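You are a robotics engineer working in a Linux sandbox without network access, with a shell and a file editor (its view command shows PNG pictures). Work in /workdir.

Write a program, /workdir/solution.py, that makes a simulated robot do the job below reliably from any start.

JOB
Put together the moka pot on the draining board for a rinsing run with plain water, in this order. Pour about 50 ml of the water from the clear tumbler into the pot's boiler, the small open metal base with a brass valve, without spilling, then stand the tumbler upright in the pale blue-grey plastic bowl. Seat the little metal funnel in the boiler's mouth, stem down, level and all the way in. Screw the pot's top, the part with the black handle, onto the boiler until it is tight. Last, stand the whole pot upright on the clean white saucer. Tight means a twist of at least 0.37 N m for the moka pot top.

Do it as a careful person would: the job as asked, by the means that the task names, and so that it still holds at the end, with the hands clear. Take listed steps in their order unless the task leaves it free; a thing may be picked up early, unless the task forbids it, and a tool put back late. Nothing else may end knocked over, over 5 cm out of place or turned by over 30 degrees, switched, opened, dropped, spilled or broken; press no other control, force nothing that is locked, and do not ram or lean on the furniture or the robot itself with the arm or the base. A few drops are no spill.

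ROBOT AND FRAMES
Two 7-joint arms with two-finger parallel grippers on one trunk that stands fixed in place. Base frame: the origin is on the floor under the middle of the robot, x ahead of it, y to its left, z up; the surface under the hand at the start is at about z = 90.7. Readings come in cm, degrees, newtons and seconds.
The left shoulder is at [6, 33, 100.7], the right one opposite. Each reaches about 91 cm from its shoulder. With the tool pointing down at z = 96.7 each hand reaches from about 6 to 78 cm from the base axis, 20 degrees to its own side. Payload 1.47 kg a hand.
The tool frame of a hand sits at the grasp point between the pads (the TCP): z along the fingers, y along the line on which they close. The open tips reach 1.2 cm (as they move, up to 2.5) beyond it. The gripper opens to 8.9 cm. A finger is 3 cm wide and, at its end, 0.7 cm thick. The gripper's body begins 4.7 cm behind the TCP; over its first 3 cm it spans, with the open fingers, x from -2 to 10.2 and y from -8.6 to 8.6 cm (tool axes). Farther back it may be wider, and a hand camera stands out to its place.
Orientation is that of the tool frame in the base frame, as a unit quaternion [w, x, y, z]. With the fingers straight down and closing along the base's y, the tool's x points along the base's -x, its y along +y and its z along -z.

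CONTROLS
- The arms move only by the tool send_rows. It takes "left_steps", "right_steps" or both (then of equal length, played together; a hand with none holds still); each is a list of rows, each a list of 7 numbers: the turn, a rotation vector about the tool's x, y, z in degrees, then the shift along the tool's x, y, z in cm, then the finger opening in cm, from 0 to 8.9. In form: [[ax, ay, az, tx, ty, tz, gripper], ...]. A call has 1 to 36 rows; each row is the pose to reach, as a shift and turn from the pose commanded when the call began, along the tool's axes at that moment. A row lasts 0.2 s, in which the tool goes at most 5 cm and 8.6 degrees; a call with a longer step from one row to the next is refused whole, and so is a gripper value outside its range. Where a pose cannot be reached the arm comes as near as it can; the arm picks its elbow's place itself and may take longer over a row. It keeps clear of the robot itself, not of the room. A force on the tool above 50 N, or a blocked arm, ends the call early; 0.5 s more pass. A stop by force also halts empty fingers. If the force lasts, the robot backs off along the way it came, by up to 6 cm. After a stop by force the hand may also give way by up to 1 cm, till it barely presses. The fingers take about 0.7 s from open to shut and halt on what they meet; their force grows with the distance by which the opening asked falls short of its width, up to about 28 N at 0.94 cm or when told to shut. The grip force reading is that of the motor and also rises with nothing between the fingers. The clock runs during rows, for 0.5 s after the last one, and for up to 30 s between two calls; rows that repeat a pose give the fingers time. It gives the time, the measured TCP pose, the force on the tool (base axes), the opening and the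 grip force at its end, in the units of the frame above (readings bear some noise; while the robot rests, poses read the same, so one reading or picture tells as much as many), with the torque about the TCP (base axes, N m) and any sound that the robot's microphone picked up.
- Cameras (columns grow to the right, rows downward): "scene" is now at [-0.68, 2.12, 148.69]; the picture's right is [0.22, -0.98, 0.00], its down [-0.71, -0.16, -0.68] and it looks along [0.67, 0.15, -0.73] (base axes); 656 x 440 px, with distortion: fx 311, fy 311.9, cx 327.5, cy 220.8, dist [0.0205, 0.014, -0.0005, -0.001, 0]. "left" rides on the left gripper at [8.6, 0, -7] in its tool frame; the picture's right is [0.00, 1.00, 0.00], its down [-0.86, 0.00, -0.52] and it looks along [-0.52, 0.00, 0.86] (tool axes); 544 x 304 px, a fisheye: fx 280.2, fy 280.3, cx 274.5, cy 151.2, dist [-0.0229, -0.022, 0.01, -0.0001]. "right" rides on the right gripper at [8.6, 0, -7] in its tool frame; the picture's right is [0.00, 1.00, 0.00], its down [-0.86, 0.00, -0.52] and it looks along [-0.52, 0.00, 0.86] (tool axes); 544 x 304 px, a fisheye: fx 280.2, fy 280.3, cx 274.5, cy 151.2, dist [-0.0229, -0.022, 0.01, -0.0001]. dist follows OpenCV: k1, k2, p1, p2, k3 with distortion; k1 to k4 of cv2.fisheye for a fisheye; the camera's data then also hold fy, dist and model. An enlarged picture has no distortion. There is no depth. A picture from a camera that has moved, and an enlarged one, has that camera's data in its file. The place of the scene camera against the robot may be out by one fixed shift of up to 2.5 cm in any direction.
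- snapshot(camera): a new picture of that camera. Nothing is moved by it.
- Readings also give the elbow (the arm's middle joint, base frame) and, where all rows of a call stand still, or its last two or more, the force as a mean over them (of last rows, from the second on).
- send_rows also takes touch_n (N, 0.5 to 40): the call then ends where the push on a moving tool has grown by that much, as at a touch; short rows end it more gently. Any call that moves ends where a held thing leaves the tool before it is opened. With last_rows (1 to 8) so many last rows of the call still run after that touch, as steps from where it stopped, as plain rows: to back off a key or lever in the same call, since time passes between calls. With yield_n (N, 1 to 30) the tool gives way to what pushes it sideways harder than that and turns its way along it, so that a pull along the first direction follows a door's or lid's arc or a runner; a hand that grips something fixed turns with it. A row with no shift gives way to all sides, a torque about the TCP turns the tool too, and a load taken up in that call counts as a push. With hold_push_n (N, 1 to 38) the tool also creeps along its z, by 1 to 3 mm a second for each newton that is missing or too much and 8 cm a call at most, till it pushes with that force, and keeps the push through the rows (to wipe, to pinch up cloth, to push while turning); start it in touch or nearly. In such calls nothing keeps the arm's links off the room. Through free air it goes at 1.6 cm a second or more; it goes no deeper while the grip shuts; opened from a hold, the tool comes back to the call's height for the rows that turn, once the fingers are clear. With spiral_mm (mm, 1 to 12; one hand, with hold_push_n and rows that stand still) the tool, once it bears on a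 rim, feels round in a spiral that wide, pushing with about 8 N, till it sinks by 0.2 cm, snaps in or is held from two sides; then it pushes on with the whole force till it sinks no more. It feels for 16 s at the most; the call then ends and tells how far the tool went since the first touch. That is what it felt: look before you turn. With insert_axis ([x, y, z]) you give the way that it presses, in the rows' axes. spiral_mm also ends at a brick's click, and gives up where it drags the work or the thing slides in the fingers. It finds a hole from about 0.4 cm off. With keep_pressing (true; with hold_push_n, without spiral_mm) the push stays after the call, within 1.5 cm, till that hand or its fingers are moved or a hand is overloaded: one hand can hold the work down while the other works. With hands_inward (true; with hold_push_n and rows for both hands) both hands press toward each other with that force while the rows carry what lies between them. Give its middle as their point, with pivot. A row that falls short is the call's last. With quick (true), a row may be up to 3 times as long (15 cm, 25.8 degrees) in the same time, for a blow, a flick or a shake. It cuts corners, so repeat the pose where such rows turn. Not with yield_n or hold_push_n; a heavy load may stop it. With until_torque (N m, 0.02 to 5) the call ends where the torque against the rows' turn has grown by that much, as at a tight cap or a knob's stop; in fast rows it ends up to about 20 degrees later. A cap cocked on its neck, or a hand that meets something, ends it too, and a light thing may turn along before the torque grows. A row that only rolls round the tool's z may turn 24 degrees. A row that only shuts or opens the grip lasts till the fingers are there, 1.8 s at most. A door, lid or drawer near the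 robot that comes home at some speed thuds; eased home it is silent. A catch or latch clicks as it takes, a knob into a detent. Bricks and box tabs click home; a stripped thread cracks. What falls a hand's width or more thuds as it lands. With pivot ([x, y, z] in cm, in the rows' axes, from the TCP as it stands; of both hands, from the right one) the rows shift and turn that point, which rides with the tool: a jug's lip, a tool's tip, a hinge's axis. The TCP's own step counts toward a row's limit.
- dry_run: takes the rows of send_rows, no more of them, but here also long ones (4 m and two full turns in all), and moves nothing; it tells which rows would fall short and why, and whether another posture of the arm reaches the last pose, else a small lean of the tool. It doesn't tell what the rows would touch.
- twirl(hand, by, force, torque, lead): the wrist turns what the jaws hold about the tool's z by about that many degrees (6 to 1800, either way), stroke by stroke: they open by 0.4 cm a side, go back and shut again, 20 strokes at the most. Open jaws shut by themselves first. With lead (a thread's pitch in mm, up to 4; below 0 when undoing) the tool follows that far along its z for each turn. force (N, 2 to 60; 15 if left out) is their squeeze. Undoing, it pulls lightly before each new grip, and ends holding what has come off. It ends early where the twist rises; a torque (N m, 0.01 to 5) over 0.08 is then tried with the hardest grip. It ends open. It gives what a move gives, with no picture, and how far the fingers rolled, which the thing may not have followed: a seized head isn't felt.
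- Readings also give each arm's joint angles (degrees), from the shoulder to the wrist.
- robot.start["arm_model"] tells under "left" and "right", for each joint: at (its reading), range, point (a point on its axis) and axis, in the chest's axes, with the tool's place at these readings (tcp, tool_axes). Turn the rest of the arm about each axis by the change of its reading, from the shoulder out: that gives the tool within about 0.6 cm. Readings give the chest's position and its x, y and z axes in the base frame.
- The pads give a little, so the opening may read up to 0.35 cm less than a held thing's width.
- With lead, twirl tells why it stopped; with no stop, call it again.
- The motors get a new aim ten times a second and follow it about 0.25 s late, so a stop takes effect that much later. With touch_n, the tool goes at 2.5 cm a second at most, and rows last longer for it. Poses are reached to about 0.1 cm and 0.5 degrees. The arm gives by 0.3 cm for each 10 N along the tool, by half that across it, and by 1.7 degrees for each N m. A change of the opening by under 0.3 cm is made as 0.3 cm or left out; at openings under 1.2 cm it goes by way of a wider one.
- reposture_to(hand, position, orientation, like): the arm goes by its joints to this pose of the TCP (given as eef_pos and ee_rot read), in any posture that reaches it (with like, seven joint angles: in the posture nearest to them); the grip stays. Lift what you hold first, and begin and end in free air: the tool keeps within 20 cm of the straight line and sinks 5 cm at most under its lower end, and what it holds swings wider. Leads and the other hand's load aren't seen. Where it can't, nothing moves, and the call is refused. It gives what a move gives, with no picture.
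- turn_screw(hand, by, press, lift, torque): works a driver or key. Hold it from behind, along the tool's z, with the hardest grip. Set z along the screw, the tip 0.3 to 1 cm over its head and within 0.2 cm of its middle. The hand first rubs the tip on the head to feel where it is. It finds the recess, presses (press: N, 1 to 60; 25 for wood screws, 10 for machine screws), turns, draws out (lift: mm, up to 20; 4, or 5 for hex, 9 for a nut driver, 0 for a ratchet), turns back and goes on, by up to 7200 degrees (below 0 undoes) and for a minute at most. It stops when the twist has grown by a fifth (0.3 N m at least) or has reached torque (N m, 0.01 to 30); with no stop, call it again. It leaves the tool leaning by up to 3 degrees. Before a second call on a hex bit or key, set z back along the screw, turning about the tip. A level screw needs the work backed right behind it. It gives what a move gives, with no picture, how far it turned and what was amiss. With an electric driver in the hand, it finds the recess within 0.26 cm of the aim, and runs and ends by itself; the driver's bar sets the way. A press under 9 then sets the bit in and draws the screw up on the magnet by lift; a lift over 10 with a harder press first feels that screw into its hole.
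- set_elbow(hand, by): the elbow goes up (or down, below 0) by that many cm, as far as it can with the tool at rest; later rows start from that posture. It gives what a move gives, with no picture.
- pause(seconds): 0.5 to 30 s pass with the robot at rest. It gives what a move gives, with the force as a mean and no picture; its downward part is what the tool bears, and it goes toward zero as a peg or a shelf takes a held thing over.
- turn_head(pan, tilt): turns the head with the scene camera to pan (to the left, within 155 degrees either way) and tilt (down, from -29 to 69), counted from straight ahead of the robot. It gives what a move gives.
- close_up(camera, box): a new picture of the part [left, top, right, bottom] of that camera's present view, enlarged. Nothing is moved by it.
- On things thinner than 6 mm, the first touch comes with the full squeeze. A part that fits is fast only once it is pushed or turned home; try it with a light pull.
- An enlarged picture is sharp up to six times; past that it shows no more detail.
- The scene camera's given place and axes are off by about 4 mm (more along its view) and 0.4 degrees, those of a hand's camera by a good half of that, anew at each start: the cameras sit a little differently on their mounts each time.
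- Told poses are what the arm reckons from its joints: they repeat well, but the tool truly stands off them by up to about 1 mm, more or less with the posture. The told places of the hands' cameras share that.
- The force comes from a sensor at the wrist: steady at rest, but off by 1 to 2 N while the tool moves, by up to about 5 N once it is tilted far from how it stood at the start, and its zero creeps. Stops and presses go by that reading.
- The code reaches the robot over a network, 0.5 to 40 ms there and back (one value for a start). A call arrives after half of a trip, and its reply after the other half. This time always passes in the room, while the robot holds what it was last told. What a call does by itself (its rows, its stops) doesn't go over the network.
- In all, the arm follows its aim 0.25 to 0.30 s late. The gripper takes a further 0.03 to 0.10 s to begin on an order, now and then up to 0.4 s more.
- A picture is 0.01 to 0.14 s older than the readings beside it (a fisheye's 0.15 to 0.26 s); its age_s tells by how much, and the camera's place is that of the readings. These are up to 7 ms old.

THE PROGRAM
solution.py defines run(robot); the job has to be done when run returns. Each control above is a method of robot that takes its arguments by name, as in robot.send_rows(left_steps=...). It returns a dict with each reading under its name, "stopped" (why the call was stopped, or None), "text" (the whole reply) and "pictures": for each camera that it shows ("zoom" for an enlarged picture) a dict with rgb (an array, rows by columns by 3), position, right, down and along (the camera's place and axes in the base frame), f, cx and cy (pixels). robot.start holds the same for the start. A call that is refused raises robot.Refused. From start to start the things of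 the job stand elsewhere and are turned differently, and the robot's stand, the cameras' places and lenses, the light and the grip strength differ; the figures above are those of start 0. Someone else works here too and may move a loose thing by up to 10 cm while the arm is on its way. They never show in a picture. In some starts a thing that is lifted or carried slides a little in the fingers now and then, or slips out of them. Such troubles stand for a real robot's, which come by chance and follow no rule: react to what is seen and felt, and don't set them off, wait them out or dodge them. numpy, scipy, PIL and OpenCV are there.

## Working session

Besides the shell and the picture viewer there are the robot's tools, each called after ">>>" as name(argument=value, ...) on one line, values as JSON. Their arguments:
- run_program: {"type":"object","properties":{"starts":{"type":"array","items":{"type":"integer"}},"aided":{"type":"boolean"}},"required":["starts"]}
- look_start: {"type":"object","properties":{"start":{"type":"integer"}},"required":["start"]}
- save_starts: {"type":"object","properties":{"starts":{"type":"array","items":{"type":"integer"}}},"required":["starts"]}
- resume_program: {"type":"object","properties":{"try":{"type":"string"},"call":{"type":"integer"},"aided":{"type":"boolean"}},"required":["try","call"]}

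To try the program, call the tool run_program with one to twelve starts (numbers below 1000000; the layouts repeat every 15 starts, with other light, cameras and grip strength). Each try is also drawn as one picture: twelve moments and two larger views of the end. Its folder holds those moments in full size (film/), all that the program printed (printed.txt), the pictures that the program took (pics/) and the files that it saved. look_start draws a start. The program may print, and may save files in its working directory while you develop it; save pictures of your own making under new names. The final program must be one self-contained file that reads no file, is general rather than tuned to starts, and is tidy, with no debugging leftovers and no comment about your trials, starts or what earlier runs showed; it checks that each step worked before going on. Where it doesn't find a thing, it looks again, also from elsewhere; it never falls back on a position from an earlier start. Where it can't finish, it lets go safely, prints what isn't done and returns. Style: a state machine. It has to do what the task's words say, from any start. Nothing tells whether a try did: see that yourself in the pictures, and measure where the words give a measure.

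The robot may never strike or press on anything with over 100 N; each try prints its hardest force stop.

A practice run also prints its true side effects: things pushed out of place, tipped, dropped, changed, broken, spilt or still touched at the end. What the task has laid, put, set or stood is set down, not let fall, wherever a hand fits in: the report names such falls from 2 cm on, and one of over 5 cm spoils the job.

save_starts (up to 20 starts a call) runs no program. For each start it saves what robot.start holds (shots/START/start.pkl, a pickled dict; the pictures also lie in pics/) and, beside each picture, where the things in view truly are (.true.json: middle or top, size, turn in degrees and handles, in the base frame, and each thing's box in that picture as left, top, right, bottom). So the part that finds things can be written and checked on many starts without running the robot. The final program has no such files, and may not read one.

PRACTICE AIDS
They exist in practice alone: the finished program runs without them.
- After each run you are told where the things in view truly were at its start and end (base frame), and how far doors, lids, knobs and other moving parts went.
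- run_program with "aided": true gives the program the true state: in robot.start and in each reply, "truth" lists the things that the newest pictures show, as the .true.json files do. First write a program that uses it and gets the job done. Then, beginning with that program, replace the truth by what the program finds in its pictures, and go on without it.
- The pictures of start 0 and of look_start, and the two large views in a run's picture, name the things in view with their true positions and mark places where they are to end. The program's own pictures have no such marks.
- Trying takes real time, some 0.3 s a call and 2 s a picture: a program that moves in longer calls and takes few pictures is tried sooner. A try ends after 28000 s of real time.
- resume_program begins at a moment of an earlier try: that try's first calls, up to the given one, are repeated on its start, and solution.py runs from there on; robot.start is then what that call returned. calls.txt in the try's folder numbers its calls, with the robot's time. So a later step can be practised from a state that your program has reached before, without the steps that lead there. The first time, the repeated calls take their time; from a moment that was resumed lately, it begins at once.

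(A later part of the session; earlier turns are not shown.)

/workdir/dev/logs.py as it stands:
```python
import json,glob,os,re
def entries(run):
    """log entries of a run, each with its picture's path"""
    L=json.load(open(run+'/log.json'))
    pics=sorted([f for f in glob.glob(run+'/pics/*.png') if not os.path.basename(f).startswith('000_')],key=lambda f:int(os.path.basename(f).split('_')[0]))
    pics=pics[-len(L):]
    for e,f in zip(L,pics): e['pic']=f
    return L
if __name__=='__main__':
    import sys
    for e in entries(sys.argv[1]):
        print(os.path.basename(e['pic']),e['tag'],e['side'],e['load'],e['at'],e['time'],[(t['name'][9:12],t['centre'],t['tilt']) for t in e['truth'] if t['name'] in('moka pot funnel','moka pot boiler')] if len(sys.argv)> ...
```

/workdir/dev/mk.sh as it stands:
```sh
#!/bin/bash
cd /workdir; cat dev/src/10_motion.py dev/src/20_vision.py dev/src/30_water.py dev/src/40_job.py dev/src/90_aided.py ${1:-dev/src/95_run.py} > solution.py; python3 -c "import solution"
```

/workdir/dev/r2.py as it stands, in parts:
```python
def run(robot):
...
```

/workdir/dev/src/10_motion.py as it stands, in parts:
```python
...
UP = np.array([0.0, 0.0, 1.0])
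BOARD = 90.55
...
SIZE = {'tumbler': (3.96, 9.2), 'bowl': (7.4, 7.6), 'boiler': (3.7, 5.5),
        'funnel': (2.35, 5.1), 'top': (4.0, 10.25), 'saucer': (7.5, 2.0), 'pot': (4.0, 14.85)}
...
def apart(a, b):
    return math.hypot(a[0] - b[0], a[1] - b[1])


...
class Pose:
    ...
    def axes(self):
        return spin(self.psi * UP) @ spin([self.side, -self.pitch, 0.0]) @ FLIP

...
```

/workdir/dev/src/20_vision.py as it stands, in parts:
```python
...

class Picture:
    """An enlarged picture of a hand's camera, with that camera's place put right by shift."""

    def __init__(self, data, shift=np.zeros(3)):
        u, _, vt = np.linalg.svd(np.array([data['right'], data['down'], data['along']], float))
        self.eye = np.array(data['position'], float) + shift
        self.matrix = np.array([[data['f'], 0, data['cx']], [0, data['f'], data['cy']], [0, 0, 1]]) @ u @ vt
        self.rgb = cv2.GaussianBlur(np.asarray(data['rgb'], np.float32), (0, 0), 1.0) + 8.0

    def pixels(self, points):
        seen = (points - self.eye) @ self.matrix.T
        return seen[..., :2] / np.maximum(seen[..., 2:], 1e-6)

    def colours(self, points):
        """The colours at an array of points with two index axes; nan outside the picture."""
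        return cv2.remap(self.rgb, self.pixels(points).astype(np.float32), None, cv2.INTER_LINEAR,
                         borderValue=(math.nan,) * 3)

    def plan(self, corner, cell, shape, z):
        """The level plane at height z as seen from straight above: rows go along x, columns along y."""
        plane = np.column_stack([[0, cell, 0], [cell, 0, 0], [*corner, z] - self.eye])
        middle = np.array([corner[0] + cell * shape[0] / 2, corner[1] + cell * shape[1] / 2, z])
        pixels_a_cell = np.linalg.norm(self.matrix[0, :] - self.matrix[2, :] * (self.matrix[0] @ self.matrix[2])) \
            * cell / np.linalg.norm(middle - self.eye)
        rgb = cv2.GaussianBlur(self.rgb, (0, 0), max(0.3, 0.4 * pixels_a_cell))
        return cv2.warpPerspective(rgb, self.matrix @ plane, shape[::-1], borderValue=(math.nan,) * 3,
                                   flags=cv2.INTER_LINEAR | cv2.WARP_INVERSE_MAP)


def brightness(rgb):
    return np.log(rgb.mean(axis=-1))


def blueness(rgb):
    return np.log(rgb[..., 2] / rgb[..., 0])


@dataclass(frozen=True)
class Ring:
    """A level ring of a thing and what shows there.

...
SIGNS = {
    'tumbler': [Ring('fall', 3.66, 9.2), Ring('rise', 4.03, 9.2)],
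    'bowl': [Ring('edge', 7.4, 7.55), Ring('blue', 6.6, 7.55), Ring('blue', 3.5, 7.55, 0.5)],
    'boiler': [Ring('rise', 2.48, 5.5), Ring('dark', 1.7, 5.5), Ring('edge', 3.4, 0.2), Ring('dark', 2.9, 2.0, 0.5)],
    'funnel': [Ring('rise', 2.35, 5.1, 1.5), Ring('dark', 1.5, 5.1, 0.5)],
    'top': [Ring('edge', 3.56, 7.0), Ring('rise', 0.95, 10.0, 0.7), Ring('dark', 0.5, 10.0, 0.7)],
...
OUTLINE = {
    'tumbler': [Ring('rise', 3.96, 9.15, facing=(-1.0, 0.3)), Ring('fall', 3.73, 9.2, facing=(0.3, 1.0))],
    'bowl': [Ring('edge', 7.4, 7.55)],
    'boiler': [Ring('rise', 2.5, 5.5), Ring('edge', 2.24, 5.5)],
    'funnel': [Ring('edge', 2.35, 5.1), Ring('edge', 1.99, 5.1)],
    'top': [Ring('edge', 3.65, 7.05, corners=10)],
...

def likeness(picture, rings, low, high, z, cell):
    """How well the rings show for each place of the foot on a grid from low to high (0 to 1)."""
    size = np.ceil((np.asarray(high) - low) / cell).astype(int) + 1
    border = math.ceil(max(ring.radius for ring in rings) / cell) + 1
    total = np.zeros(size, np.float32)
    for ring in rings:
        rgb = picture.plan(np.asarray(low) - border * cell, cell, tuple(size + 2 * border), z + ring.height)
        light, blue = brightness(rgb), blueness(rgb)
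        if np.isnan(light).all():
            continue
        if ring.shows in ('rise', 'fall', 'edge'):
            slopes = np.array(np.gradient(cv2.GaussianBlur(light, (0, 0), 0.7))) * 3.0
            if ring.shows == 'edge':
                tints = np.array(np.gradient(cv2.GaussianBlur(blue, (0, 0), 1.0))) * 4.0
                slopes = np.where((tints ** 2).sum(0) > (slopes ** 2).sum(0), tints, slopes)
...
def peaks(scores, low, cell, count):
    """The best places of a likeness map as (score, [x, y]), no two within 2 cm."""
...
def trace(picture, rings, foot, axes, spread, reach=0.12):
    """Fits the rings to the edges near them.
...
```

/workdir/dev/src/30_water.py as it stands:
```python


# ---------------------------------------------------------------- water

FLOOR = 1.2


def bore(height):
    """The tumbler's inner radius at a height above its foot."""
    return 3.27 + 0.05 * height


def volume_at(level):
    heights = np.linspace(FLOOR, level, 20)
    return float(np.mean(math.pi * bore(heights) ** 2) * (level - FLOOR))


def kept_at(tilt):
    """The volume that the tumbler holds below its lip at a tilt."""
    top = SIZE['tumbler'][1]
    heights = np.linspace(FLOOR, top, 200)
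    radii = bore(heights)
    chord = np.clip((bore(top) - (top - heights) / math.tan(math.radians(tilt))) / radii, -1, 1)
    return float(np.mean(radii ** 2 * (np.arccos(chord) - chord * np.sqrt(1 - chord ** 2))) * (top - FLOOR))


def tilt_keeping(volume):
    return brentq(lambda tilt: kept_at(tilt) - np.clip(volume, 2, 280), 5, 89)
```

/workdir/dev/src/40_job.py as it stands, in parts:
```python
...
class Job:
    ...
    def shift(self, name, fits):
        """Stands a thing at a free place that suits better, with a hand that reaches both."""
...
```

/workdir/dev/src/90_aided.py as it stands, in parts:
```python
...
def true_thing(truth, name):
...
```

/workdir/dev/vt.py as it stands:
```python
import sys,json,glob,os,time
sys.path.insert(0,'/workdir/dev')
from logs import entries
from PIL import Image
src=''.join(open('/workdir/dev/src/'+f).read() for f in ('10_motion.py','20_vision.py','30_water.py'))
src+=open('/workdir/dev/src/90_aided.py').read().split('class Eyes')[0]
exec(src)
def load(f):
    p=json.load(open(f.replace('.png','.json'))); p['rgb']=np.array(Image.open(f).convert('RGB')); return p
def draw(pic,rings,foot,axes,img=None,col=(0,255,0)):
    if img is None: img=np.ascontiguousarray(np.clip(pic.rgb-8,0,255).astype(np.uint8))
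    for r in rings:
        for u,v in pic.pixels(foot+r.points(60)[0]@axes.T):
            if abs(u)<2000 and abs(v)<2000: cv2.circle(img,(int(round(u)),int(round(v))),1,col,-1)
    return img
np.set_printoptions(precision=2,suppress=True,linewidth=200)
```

View /tmp/m.png

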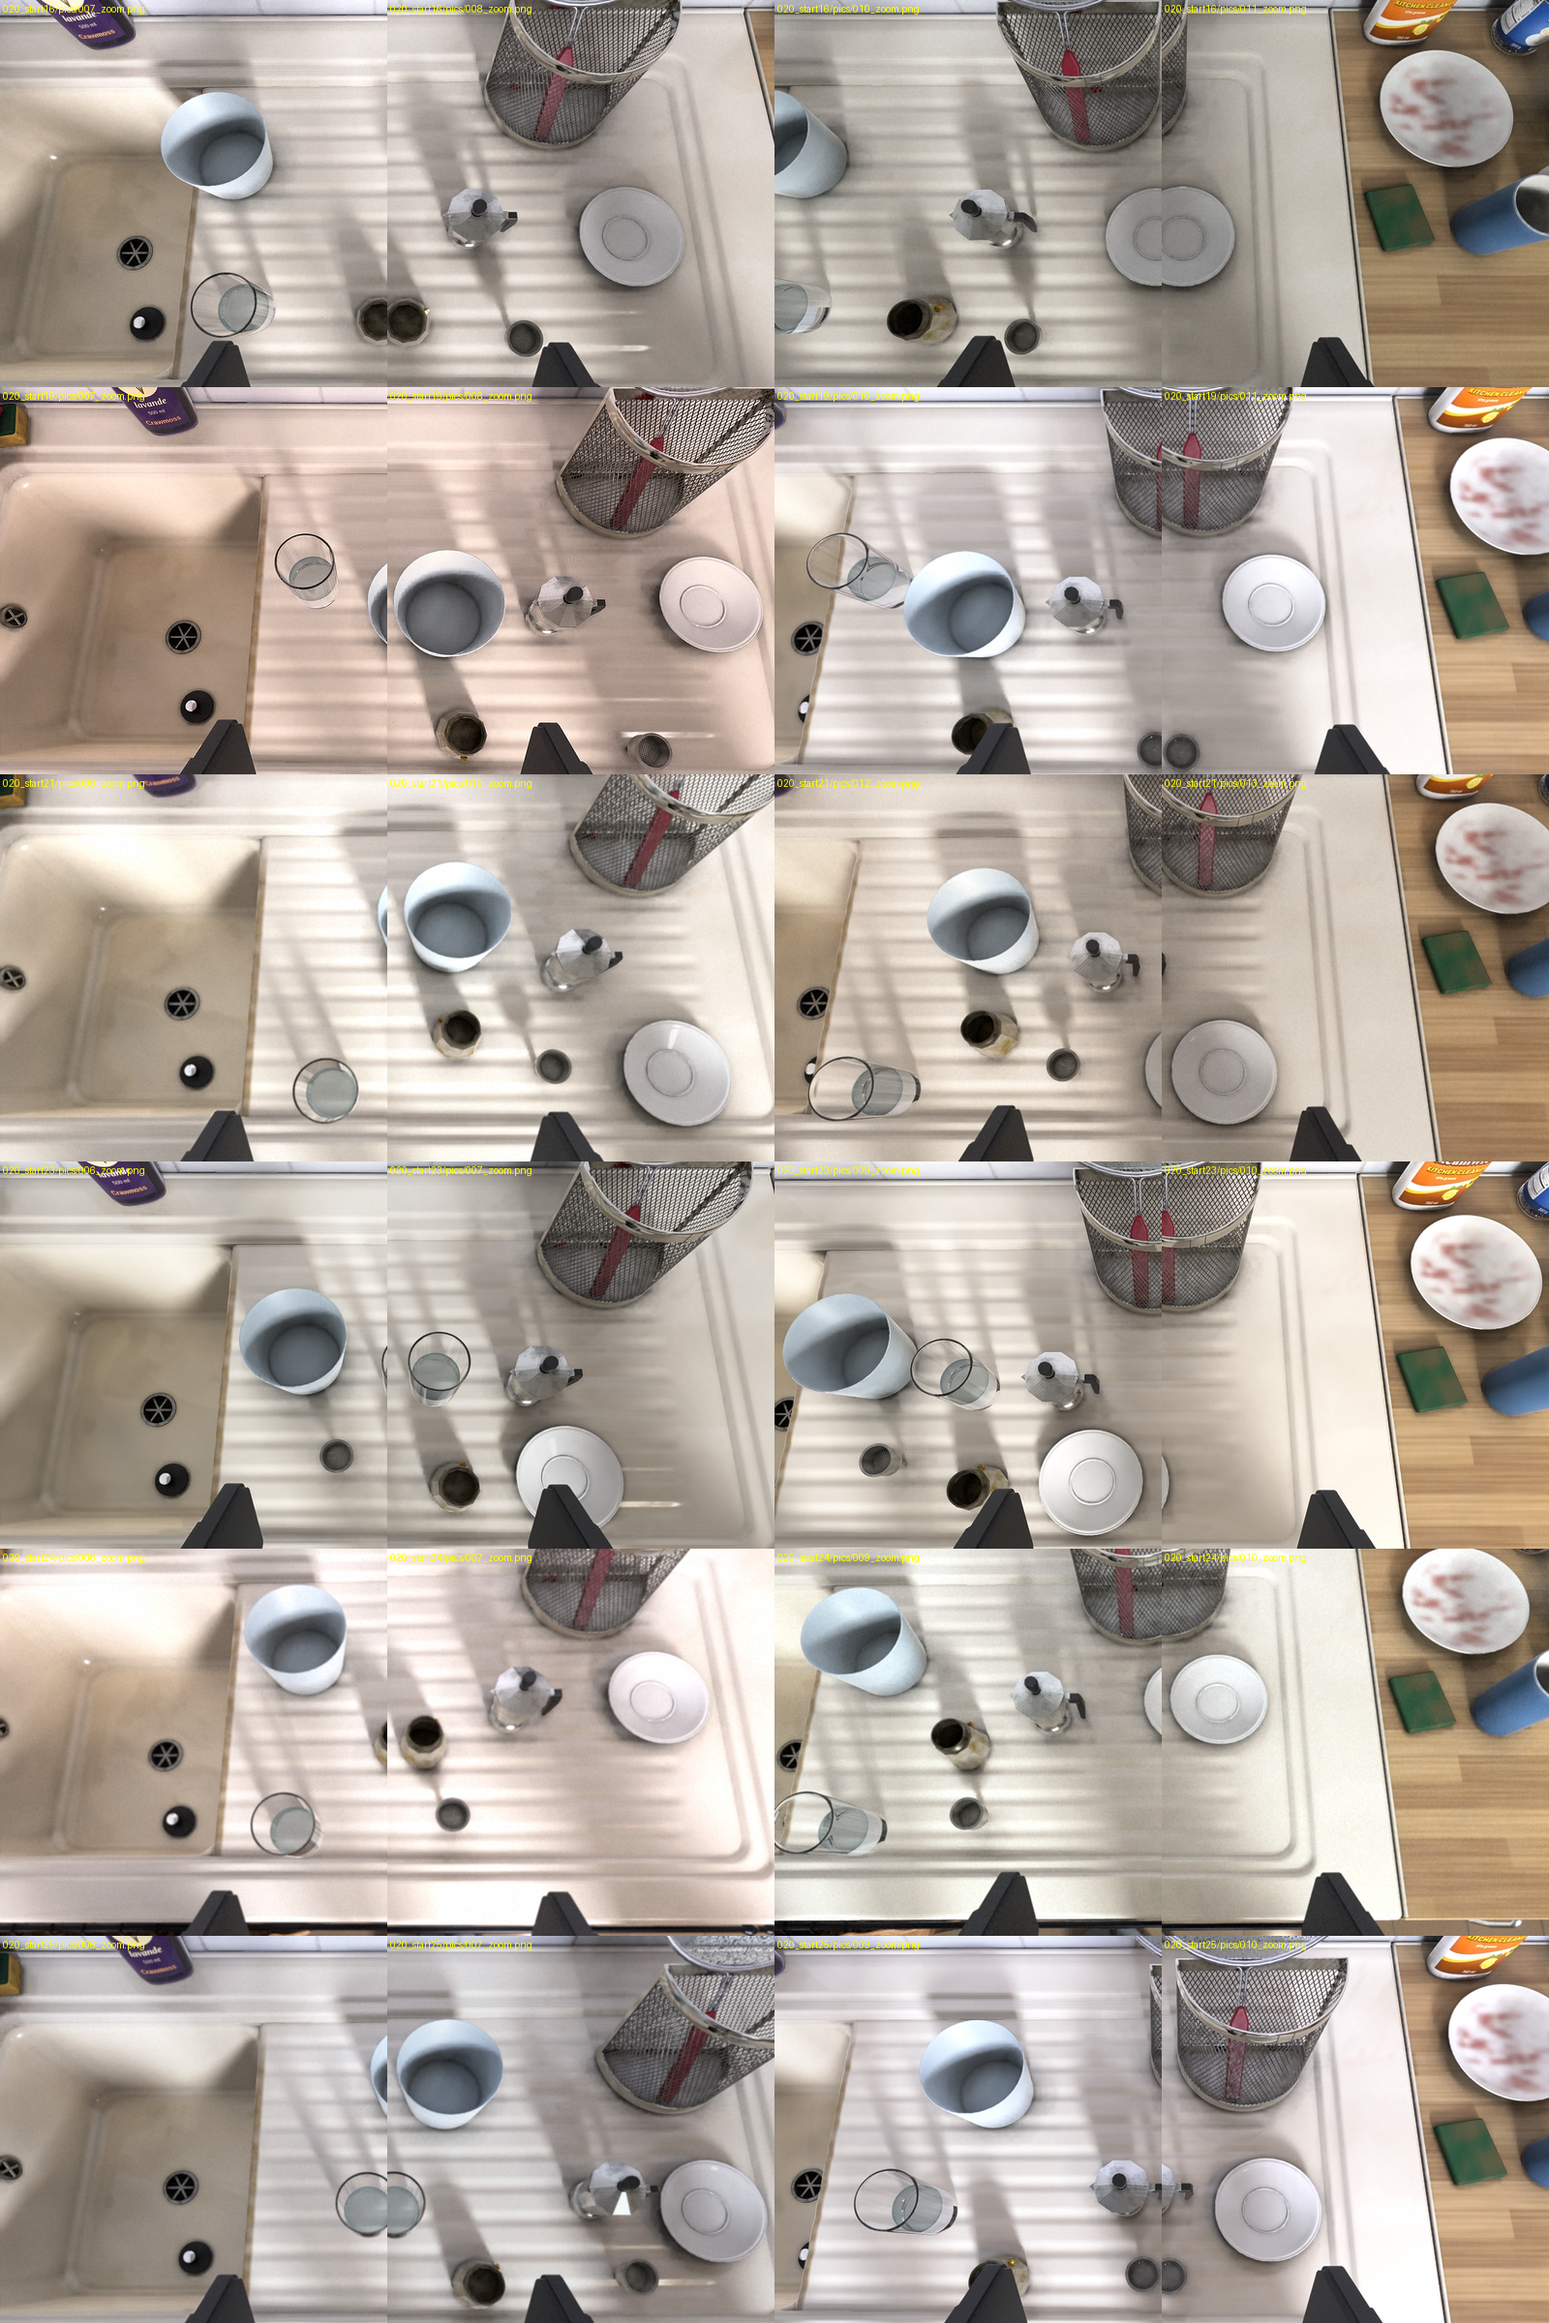

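```bash
cd /workdir; cat runs/015_start0/pics/057_left.json; echo; cat runs/015_start0/pics/045_zoom.json; echo; python3 - <<'E'
p='dev/src/20_vision.py'; s=open(p).read()
old=s[s.index("class Picture:"):s.index("def brightness")]
new='''class Picture:
    """A picture of a hand's camera, plain (a fisheye) or enlarged, with that camera's place put right by shift."""

    def __init__(self, data, shift=np.zeros(3)):
        u, _, vt = np.linalg.svd(np.array([data['right'], data['down'], data['along']], float))
        self.axes, self.eye = u @ vt, np.array(data['position'], float) + shift
        self.focal = np.array([data['f'], data.get('fy') or data['f']])
        self.middle = np.array([data['cx'], data['cy']])
        self.bend = data['dist'] if data.get('model') == 'fisheye' else None
        self.rgb = cv2.GaussianBlur(np.asarray(data['rgb'], np.float32), (0, 0), 0.6 if self.bend else 1.0) + 8.0

    def pixels(self, points):
        seen = (points - self.eye) @ self.axes.T
        if self.bend is None:
            return self.middle + self.focal * seen[..., :2] / np.maximum(seen[..., 2:], 1e-6)
        off_axis = np.linalg.norm(seen[..., :2], axis=-1, keepdims=True) + 1e-9
        angle = np.arctan2(off_axis, seen[..., 2:])
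        bent = angle * np.polyval([*self.bend[::-1], 1.0], np.minimum(angle, 1.2) ** 2)
        return self.middle + self.focal * seen[..., :2] * bent / off_axis

    def colours(self, points, blur=0.0):
        """The colours at an array of points with two index axes, blurred over so many cm; nan outside the picture."""
        rgb = self.rgb
        if blur:
            distance = np.linalg.norm(points.mean(axis=(0, 1)) - self.eye)
            rgb = cv2.GaussianBlur(rgb, (0, 0), max(0.3, blur * self.focal[0] / distance))
        return cv2.remap(rgb, self.pixels(points).astype(np.float32), None, cv2.INTER_LINEAR,
                         borderValue=(math.nan,) * 3)


def plan(pictures, corner, cell, shape, z):
    """The level plane at height z as seen from straight above: rows go along x, columns along y."""
    points = np.full((*shape, 3), z, np.float32)
    points[..., :2] = corner + cell * np.indices(shape).transpose(1, 2, 0)
    rgb = pictures[0].colours(points, 0.4 * cell)
    for picture in pictures[1:]:
        rgb = np.where(np.isnan(rgb), picture.colours(points, 0.4 * cell), rgb)
    return rgb


'''
s=s.replace(old,new)
s=s.replace("def likeness(picture, rings","def likeness(pictures, rings").replace("picture.plan(np.asarray(low)","plan(pictures, np.asarray(low)")
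open(p,'w').write(s)
E
cat > /tmp/t2.py <<'E'
exec(open('/workdir/dev/vt.py').read())
import pickle
from multiprocessing import Pool
low,high,cell=np.array([32.,-42]),np.array([80.,46]),.14
def one(run):
    L=entries(run); S=[e for e in L if e['tag']=='survey zoom']; out=[]
    views=[[Picture(load(e['pic'])) for e in S if e['side']==side] for side in ('left','right')]
    truth=[t for e in L[:6] for t in e['truth'] or []]
    T={n:true_thing(truth,n) for n in SIGNS}
    for n in SIGNS:
        maps=[likeness(v,SIGNS[n],low,high,BOARD,cell) for v in views]
        maps=[cv2.dilate(m,np.ones((5,5))) for m in maps]
        m=(maps[0]+maps[1])/2
        P=peaks(m,low,cell,5)
        def who(p):
            d={k:apart(p,t.foot) for k,t in T.items() if t}; k=min(d,key=d.get)
            return k[:3]+'%.1f'%d[k] if d[k]<8 else '%d,%d'%tuple(p)
        at=lambda p: tuple(np.round((p-low)/cell).astype(int))
        out.append((n,run[-3:],' '.join('%s:%.2f(%.2f/%.2f)'%(who(p),s,maps[0][at(p)],maps[1][at(p)]) for s,p in P[:3])))
    return out
t0=time.time()
with Pool(2) as pool: R=pool.map(one,['runs/015_start0']+sorted(glob.glob('runs/020_*')))
for n in (sys.argv[1:] or SIGNS):
    print(n)
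    for r in R:
        for x in r:
            if x[0]==n: print('  ',*x[1:])
print(time.time()-t0)
E
OMP_NUM_THREADS=1 python3 /tmp/t2.py
```

```text
{"position": [52.5, 33.46, 106.39], "right": [-0.8651, -0.5017, -0.0028], "down": [-0.4381, 0.7583, -0.4827], "along": [0.2444, -0.4163, -0.8758], "f": 280.2, "cx": 274.5, "cy": 151.2, "fy": 280.3, "dist": [-0.0229, -0.022, 0.01, -0.0001], "model": "fisheye", "age_s": 0.231}
{"position": [48.39, 40.48, 108.87], "right": [-0.866, -0.5001, -0.0026], "down": [-0.4361, 0.7575, -0.4857], "along": [0.2449, -0.4195, -0.8741], "f": 589.8, "cx": 273.1, "cy": 390.0, "age_s": 0.213}
tumbler
   rt0 tum0.3:0.75(0.98/0.51) fun7.7:0.23(0.28/0.19) 75,-8:0.22(0.21/0.24)
   t16 tum0.9:0.49(0.97/0.00) 78,-1:0.26(0.31/0.21) 69,-6:0.26(0.28/0.24)
   t17 tum0.8:0.54(0.96/0.12) 69,-15:0.24(0.16/0.32) 69,-11:0.24(0.17/0.31)
   t18 tum0.1:0.81(0.96/0.66) 69,-11:0.23(0.22/0.23) 79,-9:0.23(0.21/0.24)
   t19 tum0.5:0.92(0.99/0.85) 79,-23:0.25(0.28/0.23) 76,-20:0.25(0.20/0.29)
   t20 tum0.6:0.48(0.96/0.00) 71,-13:0.26(0.19/0.32) 74,-15:0.23(0.30/0.17)
   t21 tum0.6:0.88(0.87/0.88) 72,-23:0.23(0.20/0.26) 74,-24:0.23(0.09/0.36)
   t22 tum0.5:0.60(0.79/0.40) 68,-13:0.24(0.17/0.31) 69,-6:0.23(0.23/0.23)
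   t23 tum0.3:0.97(0.97/0.96) bow4.0:0.24(0.43/0.05) 77,-10:0.24(0.19/0.28)
   t24 tum0.4:0.82(0.94/0.70) 78,-15:0.23(0.20/0.27) tum7.5:0.22(0.17/0.28)
   t25 tum0.3:0.94(0.89/0.98) 77,-28:0.26(0.32/0.21) 77,-31:0.26(0.27/0.25)
   t26 tum0.4:0.49(0.97/0.00) 73,-7:0.28(0.27/0.29) 73,-12:0.21(0.12/0.30)
   t27 tum0.6:0.61(0.86/0.35) 70,-16:0.26(0.29/0.23) 72,-21:0.24(0.24/0.24)
bowl
   rt0 bow0.2:0.95(0.95/0.95) bow2.3:0.59(0.61/0.57) bow3.1:0.57(0.52/0.61)
   t16 bow0.5:0.61(0.94/0.27) bow2.7:0.44(0.59/0.28) bow4.8:0.42(0.53/0.32)
   t17 bow0.8:0.84(0.95/0.73) bow3.4:0.58(0.57/0.60) bow5.8:0.53(0.51/0.55)
   t18 bow0.2:0.95(0.96/0.95) bow2.2:0.61(0.61/0.60) bow2.5:0.60(0.60/0.60)
   t19 bow0.4:0.87(0.90/0.85) bow3.4:0.58(0.58/0.58) bow2.4:0.51(0.53/0.50)
   t20 bow0.5:0.88(0.92/0.83) bow2.8:0.56(0.55/0.56) bow4.1:0.53(0.49/0.58)
   t21 bow0.8:0.84(0.85/0.83) bow3.0:0.56(0.57/0.55) bow5.1:0.52(0.50/0.54)
   t22 bow0.5:0.91(0.94/0.88) bow2.8:0.57(0.57/0.57) bow2.4:0.57(0.63/0.50)
   t23 bow0.3:0.92(0.95/0.88) bow2.5:0.59(0.59/0.59) bow2.1:0.56(0.57/0.54)
   t24 bow0.4:0.90(0.91/0.90) bow3.0:0.56(0.55/0.56) bow5.3:0.53(0.50/0.56)
   t25 bow0.1:0.87(0.89/0.84) bow3.3:0.57(0.57/0.56) bow2.6:0.48(0.57/0.39)
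   t26 bow0.1:0.92(0.94/0.91) bow2.6:0.59(0.61/0.58) bow4.8:0.55(0.51/0.58)
   t27 bow0.4:0.93(0.97/0.90) bow2.7:0.59(0.60/0.58) bow4.1:0.56(0.58/0.55)
boiler
   rt0 boi0.2:0.83(0.87/0.79) bow3.0:0.60(0.66/0.54) bow1.9:0.57(0.61/0.54)
   t16 boi0.7:0.79(0.81/0.76) fun0.7:0.64(0.63/0.65) bow1.8:0.58(0.63/0.53)
   t17 boi0.5:0.76(0.81/0.72) bow3.4:0.61(0.62/0.61) fun1.0:0.59(0.62/0.55)
   t18 boi0.1:0.80(0.82/0.78) bow3.3:0.60(0.66/0.54) bow2.5:0.59(0.63/0.54)
   t19 boi0.2:0.78(0.84/0.73) bow2.6:0.56(0.58/0.55) 77,-12:0.55(0.49/0.61)
   t20 boi0.1:0.81(0.85/0.77) fun0.4:0.64(0.64/0.65) bow2.9:0.59(0.65/0.52)
   t21 boi0.3:0.79(0.81/0.77) fun0.7:0.63(0.61/0.65) bow1.4:0.59(0.58/0.61)
   t22 boi0.3:0.77(0.81/0.74) fun0.3:0.64(0.68/0.60) bow3.1:0.59(0.61/0.56)
   t23 boi0.1:0.80(0.85/0.76) fun0.5:0.60(0.66/0.54) bow3.8:0.57(0.58/0.55)
   t24 boi0.3:0.74(0.78/0.71) fun0.5:0.63(0.66/0.60) bow3.0:0.59(0.62/0.56)
   t25 boi0.4:0.73(0.83/0.63) bow2.4:0.61(0.56/0.66) bow1.7:0.60(0.57/0.62)
   t26 boi0.2:0.79(0.82/0.76) fun0.1:0.60(0.59/0.62) bow2.5:0.60(0.66/0.54)
   t27 boi0.3:0.80(0.82/0.79) fun0.5:0.65(0.64/0.66) bow3.0:0.62(0.63/0.61)
funnel
   rt0 boi0.3:0.99(0.99/0.99) bow3.5:0.75(0.73/0.78) bow2.2:0.66(0.67/0.66)
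   t16 fun0.6:0.98(0.99/0.97) boi0.7:0.98(0.99/0.96) boi2.0:0.79(0.59/0.99)
   t17 boi0.3:0.99(0.98/0.99) fun0.5:0.94(0.98/0.89) bow4.1:0.79(0.76/0.82)
   t18 boi0.3:0.99(0.99/0.99) fun0.1:0.91(0.94/0.89) bow3.3:0.77(0.76/0.78)
   t19 boi0.3:0.96(0.98/0.94) fun0.4:0.87(0.77/0.97) bow3.8:0.67(0.71/0.64)
   t20 boi0.2:0.99(0.99/0.99) fun0.4:0.98(0.99/0.98) bow4.1:0.75(0.71/0.78)
   t21 boi0.5:0.99(0.99/0.99) fun0.6:0.98(0.99/0.98) bow3.6:0.69(0.64/0.73)
   t22 boi0.0:0.99(0.99/0.99) fun0.3:0.97(0.98/0.96) bow4.0:0.75(0.72/0.79)
   t23 boi0.1:0.99(0.99/0.99) fun0.5:0.94(0.98/0.90) bow4.3:0.75(0.72/0.78)
   t24 boi0.3:0.99(0.99/0.99) fun0.5:0.98(0.98/0.98) bow3.4:0.77(0.72/0.82)
   t25 fun0.3:0.96(0.95/0.97) boi0.3:0.85(0.99/0.71) bow4.1:0.71(0.66/0.76)
   t26 boi0.4:0.99(0.99/0.99) fun0.1:0.97(0.98/0.96) bow3.9:0.78(0.73/0.83)
   t27 boi0.1:0.99(0.99/0.99) fun0.4:0.98(0.98/0.97) bow3.6:0.76(0.72/0.79)
top
   rt0 top0.0:0.80(0.79/0.81) boi1.4:0.57(0.61/0.53) 76,-13:0.55(0.61/0.49)
   t16 top0.5:0.77(0.77/0.77) boi0.9:0.62(0.67/0.57) fun2.5:0.55(0.51/0.60)
   t17 top0.6:0.84(0.80/0.87) 71,-15:0.60(0.61/0.59) 71,-13:0.52(0.48/0.56)
   t18 top0.1:0.83(0.81/0.84) 72,-14:0.59(0.60/0.58) bow3.4:0.54(0.60/0.48)
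   t19 top0.4:0.82(0.80/0.83) bow1.7:0.56(0.55/0.58) 72,-20:0.55(0.57/0.52)
   t20 top0.5:0.81(0.79/0.83) bow3.8:0.54(0.56/0.52) 73,-10:0.53(0.52/0.55)
   t21 top0.6:0.75(0.72/0.79) bow3.9:0.56(0.52/0.59) 75,-21:0.55(0.61/0.48)
   t22 top0.4:0.83(0.81/0.86) 71,-14:0.58(0.61/0.55) 71,-12:0.55(0.49/0.61)
   t23 top0.4:0.80(0.76/0.83) 72,-18:0.55(0.59/0.51) 72,-10:0.53(0.47/0.59)
   t24 66,0:0.74(0.72/0.76) boi2.6:0.60(0.62/0.57) 38,-1:0.52(0.53/0.50)
   t25 top0.2:0.82(0.79/0.86) bow3.4:0.56(0.52/0.60) boi0.6:0.53(0.64/0.41)
   t26 top0.1:0.78(0.77/0.79) bow3.4:0.56(0.61/0.51) 76,-12:0.55(0.60/0.49)
   t27 top0.4:0.78(0.72/0.83) boi2.1:0.60(0.64/0.56) 74,-22:0.58(0.61/0.55)
saucer
   rt0 sau0.1:0.80(0.81/0.79) bow0.5:0.49(0.50/0.48) sau2.0:0.46(0.45/0.47)
   t16 sau0.3:0.77(0.78/0.77) sau2.4:0.47(0.47/0.46) bow0.4:0.45(0.49/0.42)
   t17 sau0.6:0.80(0.82/0.78) sau1.7:0.52(0.54/0.50) bow0.9:0.45(0.47/0.43)
   t18 sau0.2:0.77(0.79/0.76) sau1.9:0.51(0.53/0.49) bow0.6:0.47(0.47/0.47)
   t19 sau0.4:0.84(0.82/0.85) sau1.9:0.50(0.54/0.47) sau1.8:0.45(0.44/0.47)
   t20 sau0.3:0.82(0.82/0.81) sau2.0:0.50(0.54/0.46) bow1.0:0.47(0.47/0.46)
   t21 sau0.3:0.79(0.81/0.76) sau2.4:0.50(0.53/0.46) bow1.4:0.48(0.45/0.50)
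   t22 sau0.3:0.78(0.79/0.78) sau1.8:0.48(0.49/0.48) bow1.0:0.48(0.48/0.47)
   t23 sau0.6:0.77(0.70/0.84) bow1.1:0.44(0.44/0.45) bow1.3:0.44(0.43/0.45)
   t24 sau0.7:0.76(0.71/0.81) bow0.7:0.50(0.53/0.46) sau1.8:0.47(0.46/0.48)
   t25 sau0.1:0.74(0.73/0.74) bow1.0:0.51(0.47/0.54) bow1.2:0.45(0.45/0.45)
   t26 sau0.1:0.78(0.78/0.79) sau2.1:0.48(0.45/0.52) sau2.2:0.46(0.46/0.46)
   t27 sau0.5:0.82(0.78/0.86) sau1.7:0.50(0.45/0.54) sau2.0:0.47(0.47/0.47)
14.264233827590942
```

```bash
cd /workdir; cat >> dev/src/30_water.py <<'E'


def water_level(picture, foot, axis):
    """How high the water stands in the upright tumbler, by its edge as seen through the mouth; None if unseen."""
    rim = foot + SIZE['tumbler'][1] * axis
    heights = np.arange(FLOOR, 8.6, 0.03)
    angles = np.linspace(0, 2 * math.pi, 90, endpoint=False)
    wall = (foot + heights[:, None, None] * axis
            + bore(heights)[:, None, None] * np.column_stack([np.cos(angles), np.sin(angles), 0 * angles]))
    ways = wall - picture.eye
    in_mouth = picture.eye + ways * ((rim[2] - picture.eye[2]) / ways[..., 2:])
    rgb = np.log(picture.colours(wall))
    rgb[np.linalg.norm(in_mouth - rim, axis=-1) > 3.5] = math.nan
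    teal = rgb[..., 1] + 0.5 * rgb[..., 2] - 1.75 * rgb[..., 0]
    drops = teal[:-8] - teal[8:]
    scores = [np.median(row[row == row]) if (row == row).sum() > 15 else 0.0 for row in drops]
    level = heights[4 + np.argmax(scores)]
    for _ in range(2):
        ring = Ring('rise', bore(level), level)
        found, _, quality = trace(picture, [ring], foot + level * (axis - UP), np.eye(3),
                                  [0.2, 0.2, 0.3, 0.01, 0.01, 0.01], 0.1)
        level += 0.85 * (found[2] - foot[2])
    return level, max(scores), quality, heights[4 + np.argmax(scores)]
E
cat > /tmp/t3.py <<'E'
exec(open('/workdir/dev/vt.py').read())
for e in entries('runs/015_start0'):
    if e['tag']=='zoom tumbler' or (e['tag']=='hand' and e['load']=='tumbler'):
        T=true_thing(e['truth'],'tumbler'); pic=Picture(load(e['pic']))
        if [t for t in e['truth'] if t['name']=='tumbler'][0]['tilt']>5: continue
        cell=.06; low=T.foot[:2]-1
        s,p=peaks(likeness([pic],SIGNS['tumbler'],low,low+2,T.foot[2],cell),low,cell,1)[0]
        t=.01 if e['tag']!='hand' else 2
        f,ax,q=trace(pic,OUTLINE['tumbler'],np.array([*p,T.foot[2]]),np.eye(3),[.3,.3,.3,t,t,.01])
        print(e['pic'][-12:],round(s,2),round(q,2),f-T.foot,ax[:,2],np.array(water_level(pic,f,ax[:,2])))
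E
python3 /tmp/t3.py
```

```text
042_zoom.png 0.83 0.53 [-0.1   0.07  0.05] [-0.  0.  1.] [4.09 0.36 0.34 3.93]
045_zoom.png 0.76 0.92 [ 0.06 -0.15 -0.06] [-0.02  0.02  1.  ] [3.73 0.35 0.48 3.81]
057_left.png 0.72 0.78 [ 0.02 -0.07 -0.02] [-0. -0.  1.] [3.79 0.17 0.75 3.78]
081_left.png 0.67 0.77 [-0.02 -0.22 -0.04] [0.   0.01 1.  ] [3.36 0.2  0.9  3.36]
087_left.png 0.7 0.79 [ 0.   -0.06 -0.04] [-0.01 -0.    1.  ] [3.35 0.18 0.7  3.33]
098_zoom.png 0.7 0.51 [-0.15  0.04 -0.02] [0. 0. 1.] [3.64 0.34 0.09 3.6 ]
112_zoom.png 0.94 0.88 [-0.03 -0.25  0.04] [ 0. -0.  1.] [3.21 0.28 0.77 3.33]
115_zoom.png 0.87 0.87 [ 0.05 -0.22 -0.15] [ 0. -0.  1.] [3.25 0.33 0.67 3.21]
123_left.png 0.31 0.42 [-0.45 -0.07 -0.12] [0.04 0.   1.  ] [3.34 0.26 0.53 3.12]
128_left.png 0.27 0.34 [0.28 0.11 0.25] [-0.01 -0.03  1.  ] [3.29 0.05 0.11 3.27]
136_zoom.png 0.7 0.79 [-0.07 -0.25  0.07] [ 0. -0.  1.] [3.2  0.19 0.68 3.33]
```

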